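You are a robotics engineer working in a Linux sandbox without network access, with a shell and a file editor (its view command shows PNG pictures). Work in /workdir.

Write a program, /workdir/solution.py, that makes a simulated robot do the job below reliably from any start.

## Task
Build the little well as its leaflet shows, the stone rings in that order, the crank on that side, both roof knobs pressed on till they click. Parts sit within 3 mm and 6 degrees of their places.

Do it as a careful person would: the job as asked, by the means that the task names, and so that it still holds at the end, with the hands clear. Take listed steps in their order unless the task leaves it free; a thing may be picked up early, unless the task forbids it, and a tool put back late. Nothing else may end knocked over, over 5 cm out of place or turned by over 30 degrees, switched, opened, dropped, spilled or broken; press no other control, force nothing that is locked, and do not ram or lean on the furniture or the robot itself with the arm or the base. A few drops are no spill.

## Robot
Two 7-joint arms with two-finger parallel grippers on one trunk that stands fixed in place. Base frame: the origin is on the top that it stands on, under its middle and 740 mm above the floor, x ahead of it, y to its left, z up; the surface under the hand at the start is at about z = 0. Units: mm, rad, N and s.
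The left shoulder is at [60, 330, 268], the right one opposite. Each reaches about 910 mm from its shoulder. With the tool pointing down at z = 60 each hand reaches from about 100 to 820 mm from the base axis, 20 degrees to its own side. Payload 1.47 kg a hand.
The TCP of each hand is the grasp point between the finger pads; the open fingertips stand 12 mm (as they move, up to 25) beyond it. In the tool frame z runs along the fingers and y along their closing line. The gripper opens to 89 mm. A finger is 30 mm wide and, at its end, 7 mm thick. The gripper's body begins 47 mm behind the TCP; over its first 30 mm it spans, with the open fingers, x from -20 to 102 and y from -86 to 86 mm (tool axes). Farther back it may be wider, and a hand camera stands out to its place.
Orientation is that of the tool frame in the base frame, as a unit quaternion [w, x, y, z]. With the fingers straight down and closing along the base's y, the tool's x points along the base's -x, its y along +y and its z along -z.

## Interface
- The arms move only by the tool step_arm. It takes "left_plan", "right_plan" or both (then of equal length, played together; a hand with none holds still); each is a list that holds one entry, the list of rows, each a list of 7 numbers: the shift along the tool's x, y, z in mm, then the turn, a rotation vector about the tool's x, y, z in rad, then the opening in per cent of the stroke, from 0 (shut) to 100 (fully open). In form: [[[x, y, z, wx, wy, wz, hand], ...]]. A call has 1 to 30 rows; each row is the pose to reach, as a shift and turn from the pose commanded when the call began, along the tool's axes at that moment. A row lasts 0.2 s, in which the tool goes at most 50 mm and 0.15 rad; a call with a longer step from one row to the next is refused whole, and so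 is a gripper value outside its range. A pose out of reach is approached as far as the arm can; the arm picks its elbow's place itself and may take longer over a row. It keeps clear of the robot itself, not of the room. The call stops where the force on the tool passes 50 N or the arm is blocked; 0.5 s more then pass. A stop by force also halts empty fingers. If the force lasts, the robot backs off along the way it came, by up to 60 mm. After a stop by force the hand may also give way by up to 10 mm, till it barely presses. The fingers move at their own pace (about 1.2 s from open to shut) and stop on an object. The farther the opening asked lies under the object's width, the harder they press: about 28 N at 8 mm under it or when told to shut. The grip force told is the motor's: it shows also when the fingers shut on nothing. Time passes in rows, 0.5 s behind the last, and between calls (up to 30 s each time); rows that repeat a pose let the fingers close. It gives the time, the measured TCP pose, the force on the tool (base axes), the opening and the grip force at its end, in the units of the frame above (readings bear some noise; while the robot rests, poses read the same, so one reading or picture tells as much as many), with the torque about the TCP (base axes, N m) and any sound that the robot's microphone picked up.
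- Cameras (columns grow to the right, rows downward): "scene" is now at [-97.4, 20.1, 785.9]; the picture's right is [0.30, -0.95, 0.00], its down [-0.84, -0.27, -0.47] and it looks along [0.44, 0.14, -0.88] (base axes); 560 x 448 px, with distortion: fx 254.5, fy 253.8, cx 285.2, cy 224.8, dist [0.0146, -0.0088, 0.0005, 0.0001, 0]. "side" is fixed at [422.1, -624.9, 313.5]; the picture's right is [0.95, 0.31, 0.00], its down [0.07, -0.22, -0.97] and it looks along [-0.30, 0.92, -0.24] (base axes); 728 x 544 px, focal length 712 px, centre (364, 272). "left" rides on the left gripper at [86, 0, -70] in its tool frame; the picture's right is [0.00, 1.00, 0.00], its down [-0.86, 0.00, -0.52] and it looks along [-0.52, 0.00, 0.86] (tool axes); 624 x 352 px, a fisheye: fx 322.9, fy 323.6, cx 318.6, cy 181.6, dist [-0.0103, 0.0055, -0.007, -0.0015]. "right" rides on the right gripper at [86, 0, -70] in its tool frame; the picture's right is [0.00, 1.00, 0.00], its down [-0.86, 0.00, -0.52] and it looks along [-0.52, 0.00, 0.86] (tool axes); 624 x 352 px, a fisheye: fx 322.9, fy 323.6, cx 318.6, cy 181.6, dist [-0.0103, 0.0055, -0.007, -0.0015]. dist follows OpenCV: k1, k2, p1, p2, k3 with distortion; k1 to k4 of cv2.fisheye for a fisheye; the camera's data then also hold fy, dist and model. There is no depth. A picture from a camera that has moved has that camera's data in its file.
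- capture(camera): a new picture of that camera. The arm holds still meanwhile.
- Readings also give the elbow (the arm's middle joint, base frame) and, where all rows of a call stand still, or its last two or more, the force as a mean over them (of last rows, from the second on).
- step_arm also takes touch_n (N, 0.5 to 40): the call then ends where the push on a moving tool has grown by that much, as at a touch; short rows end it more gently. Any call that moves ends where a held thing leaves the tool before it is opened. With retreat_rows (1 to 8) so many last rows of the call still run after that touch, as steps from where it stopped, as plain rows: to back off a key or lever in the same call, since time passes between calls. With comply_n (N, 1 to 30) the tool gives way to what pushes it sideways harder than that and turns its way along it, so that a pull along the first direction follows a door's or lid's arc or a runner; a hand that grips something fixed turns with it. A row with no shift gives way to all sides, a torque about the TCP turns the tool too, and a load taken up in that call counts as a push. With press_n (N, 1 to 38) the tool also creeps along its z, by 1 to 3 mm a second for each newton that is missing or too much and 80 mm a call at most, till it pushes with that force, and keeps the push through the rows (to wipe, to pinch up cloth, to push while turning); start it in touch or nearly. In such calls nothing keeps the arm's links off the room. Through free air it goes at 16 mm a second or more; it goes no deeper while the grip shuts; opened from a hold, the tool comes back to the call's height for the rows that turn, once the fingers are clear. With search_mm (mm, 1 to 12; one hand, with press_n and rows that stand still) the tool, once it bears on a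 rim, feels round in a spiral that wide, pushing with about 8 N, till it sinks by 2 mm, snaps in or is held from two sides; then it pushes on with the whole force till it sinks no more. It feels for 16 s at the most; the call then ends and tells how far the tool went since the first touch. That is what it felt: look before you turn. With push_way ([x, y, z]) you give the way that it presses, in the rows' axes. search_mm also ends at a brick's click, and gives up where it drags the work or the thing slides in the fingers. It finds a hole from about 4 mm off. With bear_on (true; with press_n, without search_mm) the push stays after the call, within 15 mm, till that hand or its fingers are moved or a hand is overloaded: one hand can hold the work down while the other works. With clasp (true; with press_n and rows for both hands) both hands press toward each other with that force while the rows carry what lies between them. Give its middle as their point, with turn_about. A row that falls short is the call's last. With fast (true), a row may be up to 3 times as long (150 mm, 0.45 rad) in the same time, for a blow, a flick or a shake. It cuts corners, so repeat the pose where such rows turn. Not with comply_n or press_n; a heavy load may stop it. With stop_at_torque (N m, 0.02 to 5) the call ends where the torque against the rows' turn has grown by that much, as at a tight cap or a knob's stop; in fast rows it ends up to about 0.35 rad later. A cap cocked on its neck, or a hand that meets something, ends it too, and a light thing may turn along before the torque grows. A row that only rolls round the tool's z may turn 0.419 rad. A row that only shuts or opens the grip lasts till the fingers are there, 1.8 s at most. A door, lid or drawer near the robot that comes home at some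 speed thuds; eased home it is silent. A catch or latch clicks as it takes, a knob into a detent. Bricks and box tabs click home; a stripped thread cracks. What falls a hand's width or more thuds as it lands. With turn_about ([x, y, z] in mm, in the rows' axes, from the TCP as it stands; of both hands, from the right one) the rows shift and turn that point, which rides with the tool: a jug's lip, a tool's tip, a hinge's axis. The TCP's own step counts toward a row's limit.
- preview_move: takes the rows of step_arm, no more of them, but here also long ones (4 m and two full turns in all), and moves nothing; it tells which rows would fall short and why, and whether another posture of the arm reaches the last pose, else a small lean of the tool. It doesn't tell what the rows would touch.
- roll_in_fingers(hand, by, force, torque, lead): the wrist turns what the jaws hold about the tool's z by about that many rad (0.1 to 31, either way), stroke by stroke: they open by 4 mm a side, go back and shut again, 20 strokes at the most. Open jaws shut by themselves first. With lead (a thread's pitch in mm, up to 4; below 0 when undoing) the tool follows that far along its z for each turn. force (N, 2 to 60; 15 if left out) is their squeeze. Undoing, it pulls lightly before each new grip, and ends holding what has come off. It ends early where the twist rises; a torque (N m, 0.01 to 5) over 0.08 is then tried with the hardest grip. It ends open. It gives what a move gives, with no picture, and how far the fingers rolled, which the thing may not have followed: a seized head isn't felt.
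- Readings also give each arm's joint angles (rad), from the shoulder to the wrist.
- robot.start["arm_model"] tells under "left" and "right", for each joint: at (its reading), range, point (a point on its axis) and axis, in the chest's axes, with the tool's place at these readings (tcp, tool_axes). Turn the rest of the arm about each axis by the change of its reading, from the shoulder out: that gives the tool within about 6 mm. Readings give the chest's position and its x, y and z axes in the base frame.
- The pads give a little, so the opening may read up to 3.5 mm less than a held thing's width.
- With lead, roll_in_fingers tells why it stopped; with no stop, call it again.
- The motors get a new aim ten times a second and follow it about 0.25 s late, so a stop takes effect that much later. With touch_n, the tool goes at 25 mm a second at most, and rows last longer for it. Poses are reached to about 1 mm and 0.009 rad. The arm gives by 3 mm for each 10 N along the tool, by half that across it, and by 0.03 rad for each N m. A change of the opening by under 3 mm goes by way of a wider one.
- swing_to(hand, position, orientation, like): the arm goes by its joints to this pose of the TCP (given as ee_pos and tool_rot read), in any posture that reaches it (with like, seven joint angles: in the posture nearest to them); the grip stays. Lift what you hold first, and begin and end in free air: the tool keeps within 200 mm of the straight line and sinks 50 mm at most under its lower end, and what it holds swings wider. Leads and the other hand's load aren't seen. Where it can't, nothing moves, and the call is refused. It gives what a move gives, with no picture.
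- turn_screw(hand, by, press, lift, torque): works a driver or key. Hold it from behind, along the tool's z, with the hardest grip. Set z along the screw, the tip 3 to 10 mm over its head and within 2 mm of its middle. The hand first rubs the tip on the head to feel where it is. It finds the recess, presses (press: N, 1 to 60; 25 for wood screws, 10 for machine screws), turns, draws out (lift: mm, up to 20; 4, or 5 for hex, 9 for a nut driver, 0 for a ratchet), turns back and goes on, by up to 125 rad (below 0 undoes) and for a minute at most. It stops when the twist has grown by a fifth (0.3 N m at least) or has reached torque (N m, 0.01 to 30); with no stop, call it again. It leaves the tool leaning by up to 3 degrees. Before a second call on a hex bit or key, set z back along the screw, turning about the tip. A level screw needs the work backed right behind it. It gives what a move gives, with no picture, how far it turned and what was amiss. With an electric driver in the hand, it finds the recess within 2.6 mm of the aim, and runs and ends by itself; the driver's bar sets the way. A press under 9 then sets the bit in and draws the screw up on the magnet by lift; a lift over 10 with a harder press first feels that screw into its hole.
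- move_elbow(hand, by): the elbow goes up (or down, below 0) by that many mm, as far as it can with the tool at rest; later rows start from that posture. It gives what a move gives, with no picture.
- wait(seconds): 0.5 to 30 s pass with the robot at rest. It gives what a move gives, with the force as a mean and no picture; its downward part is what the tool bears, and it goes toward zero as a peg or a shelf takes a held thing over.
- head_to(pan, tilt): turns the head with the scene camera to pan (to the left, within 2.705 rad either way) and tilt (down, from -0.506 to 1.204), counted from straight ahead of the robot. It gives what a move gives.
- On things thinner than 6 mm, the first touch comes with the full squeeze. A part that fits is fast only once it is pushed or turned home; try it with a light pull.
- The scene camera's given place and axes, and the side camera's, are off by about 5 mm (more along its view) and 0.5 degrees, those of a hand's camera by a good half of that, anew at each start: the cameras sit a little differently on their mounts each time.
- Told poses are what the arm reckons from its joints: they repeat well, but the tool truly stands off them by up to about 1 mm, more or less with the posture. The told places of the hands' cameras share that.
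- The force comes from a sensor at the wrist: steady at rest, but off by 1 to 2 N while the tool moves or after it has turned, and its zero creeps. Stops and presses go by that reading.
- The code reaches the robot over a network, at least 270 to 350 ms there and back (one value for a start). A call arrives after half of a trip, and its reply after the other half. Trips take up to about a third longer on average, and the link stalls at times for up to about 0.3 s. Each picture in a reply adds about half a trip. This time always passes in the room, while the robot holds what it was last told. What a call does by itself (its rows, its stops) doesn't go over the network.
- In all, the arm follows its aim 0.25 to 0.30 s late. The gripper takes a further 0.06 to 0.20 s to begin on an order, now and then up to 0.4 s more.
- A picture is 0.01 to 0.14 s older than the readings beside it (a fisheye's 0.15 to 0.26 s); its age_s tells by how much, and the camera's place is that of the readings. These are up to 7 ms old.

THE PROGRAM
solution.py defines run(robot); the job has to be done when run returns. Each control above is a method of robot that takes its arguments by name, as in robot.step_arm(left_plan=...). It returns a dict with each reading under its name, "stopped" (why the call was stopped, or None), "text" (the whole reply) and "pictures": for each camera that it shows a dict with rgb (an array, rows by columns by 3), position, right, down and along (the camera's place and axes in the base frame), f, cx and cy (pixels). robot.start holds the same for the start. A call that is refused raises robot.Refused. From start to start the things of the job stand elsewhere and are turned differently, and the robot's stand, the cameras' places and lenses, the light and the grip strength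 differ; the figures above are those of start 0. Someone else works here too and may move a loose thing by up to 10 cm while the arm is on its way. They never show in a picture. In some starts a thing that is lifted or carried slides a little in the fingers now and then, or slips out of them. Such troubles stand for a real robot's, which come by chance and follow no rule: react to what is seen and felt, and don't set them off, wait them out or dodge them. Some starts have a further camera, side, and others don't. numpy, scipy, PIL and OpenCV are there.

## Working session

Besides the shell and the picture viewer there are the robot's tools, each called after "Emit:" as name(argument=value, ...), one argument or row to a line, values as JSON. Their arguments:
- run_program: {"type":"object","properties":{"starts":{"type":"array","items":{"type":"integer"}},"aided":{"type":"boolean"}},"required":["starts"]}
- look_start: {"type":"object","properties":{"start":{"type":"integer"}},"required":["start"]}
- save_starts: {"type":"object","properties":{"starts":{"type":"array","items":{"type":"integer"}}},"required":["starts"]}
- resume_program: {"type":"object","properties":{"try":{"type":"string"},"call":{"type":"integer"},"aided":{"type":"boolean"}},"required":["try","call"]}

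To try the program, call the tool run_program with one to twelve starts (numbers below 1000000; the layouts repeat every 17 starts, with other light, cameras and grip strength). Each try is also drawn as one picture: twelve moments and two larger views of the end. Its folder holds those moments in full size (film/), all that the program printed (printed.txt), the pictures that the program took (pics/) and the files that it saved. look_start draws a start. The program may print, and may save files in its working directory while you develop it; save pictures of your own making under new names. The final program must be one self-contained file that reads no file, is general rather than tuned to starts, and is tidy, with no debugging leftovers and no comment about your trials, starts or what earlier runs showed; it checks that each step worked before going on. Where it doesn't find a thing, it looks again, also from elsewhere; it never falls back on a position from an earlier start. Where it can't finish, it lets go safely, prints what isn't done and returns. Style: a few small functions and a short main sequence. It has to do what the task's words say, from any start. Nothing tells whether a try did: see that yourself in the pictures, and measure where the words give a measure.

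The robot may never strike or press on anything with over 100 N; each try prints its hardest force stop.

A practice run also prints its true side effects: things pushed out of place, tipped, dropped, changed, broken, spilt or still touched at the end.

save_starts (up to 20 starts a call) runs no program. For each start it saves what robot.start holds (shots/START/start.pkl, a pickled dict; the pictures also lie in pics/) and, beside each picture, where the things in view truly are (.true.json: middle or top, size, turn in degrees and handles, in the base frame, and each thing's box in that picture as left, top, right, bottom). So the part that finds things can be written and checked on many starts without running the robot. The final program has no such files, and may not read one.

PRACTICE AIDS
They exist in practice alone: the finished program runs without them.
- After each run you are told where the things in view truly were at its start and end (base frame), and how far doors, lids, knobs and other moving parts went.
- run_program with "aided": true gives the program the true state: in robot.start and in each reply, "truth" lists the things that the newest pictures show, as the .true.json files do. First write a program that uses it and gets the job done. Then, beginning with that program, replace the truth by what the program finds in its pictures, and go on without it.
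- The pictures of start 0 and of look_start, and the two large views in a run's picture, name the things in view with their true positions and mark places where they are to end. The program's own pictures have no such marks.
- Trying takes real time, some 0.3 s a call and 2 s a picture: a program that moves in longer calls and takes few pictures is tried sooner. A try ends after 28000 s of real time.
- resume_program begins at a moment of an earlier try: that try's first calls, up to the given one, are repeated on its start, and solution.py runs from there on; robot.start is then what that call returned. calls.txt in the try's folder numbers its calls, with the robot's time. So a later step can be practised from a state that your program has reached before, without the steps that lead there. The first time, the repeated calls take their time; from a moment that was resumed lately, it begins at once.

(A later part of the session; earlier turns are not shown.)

View /workdir/dev/m.png

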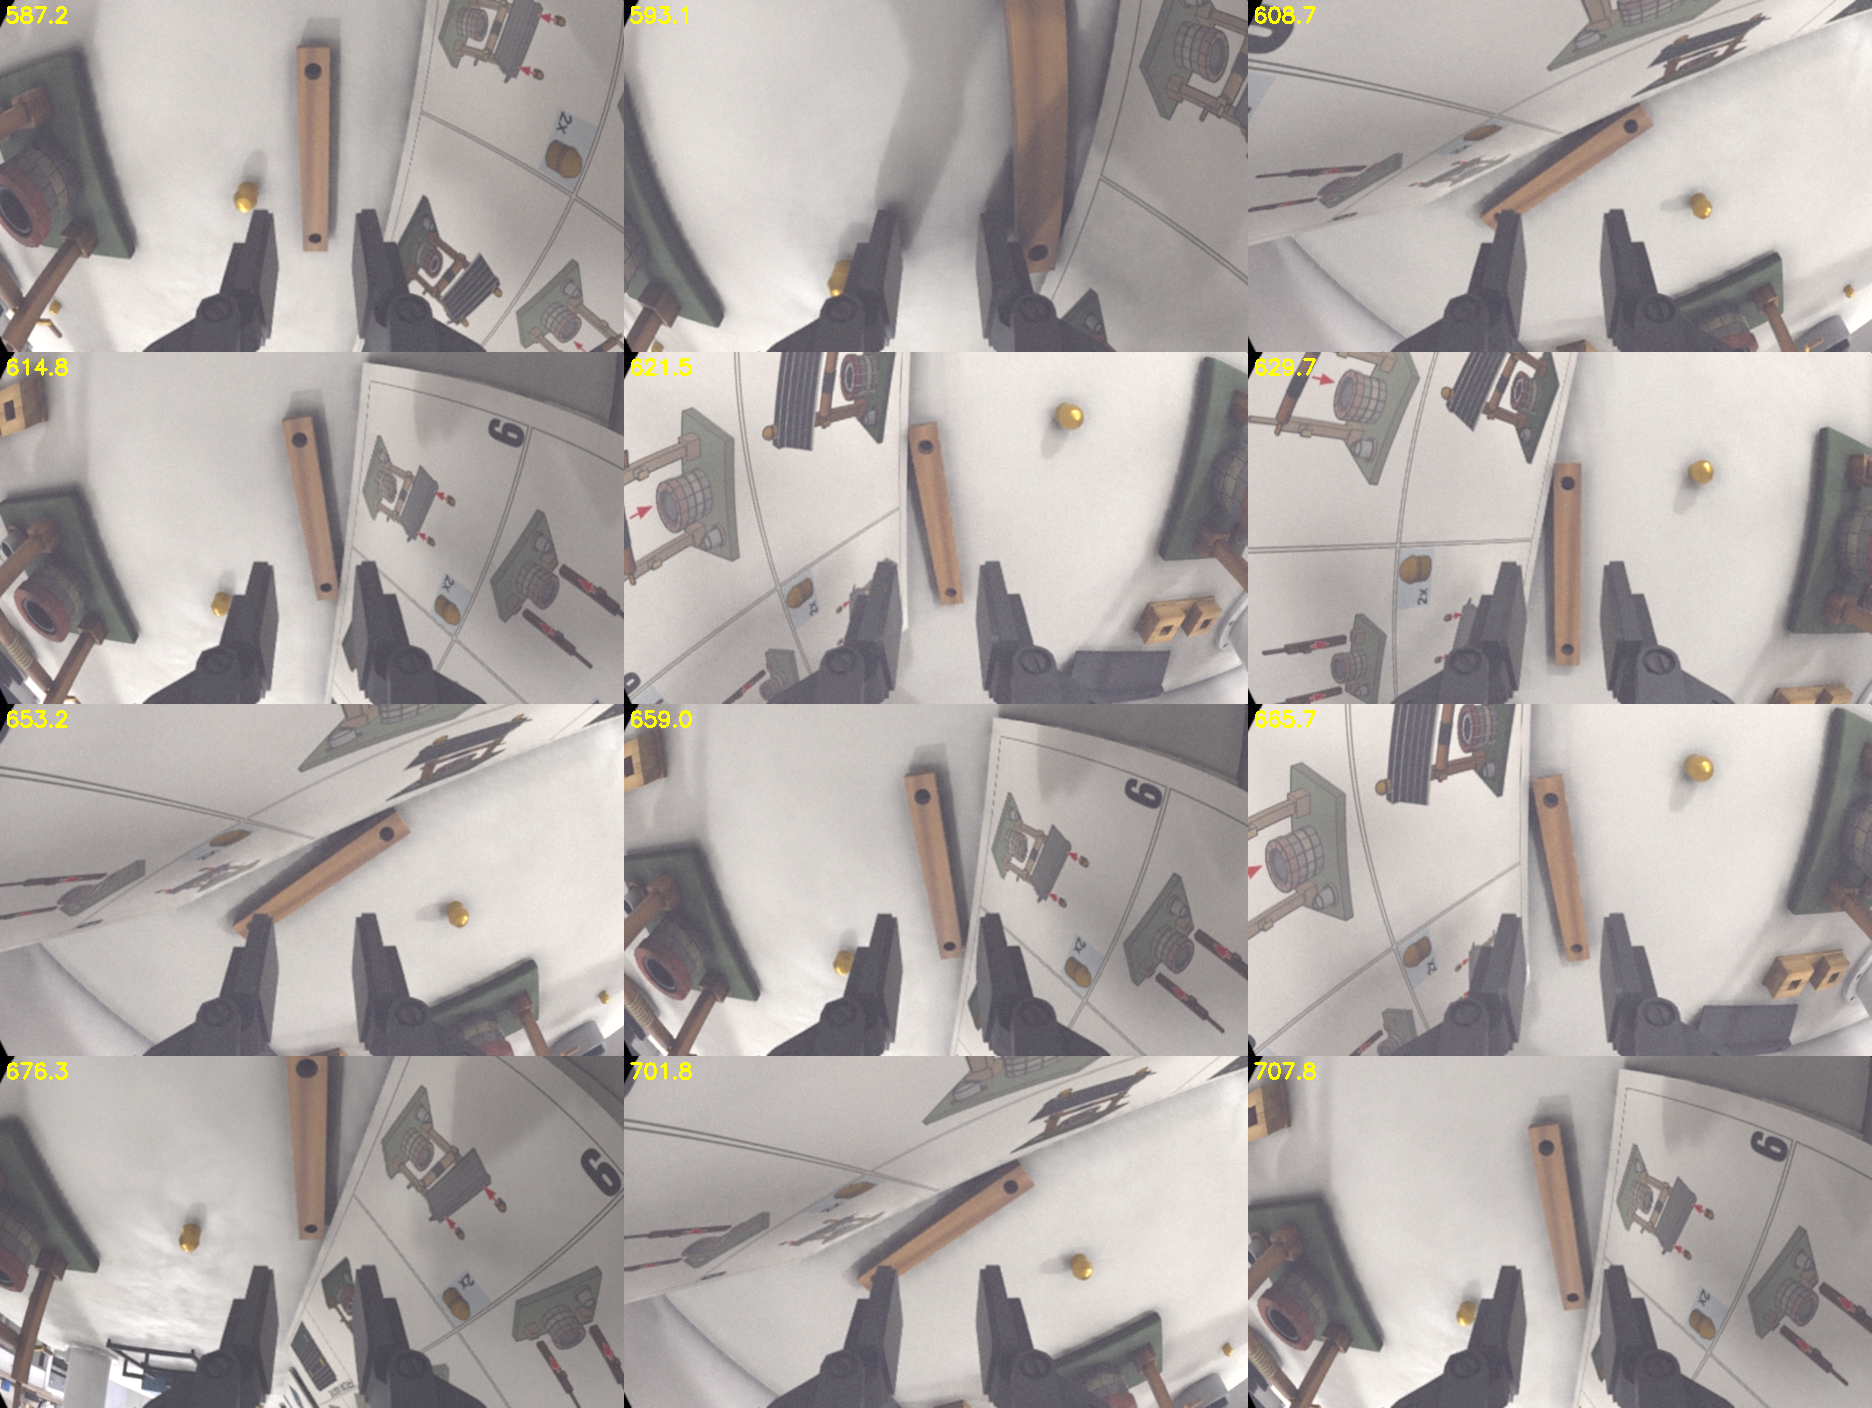

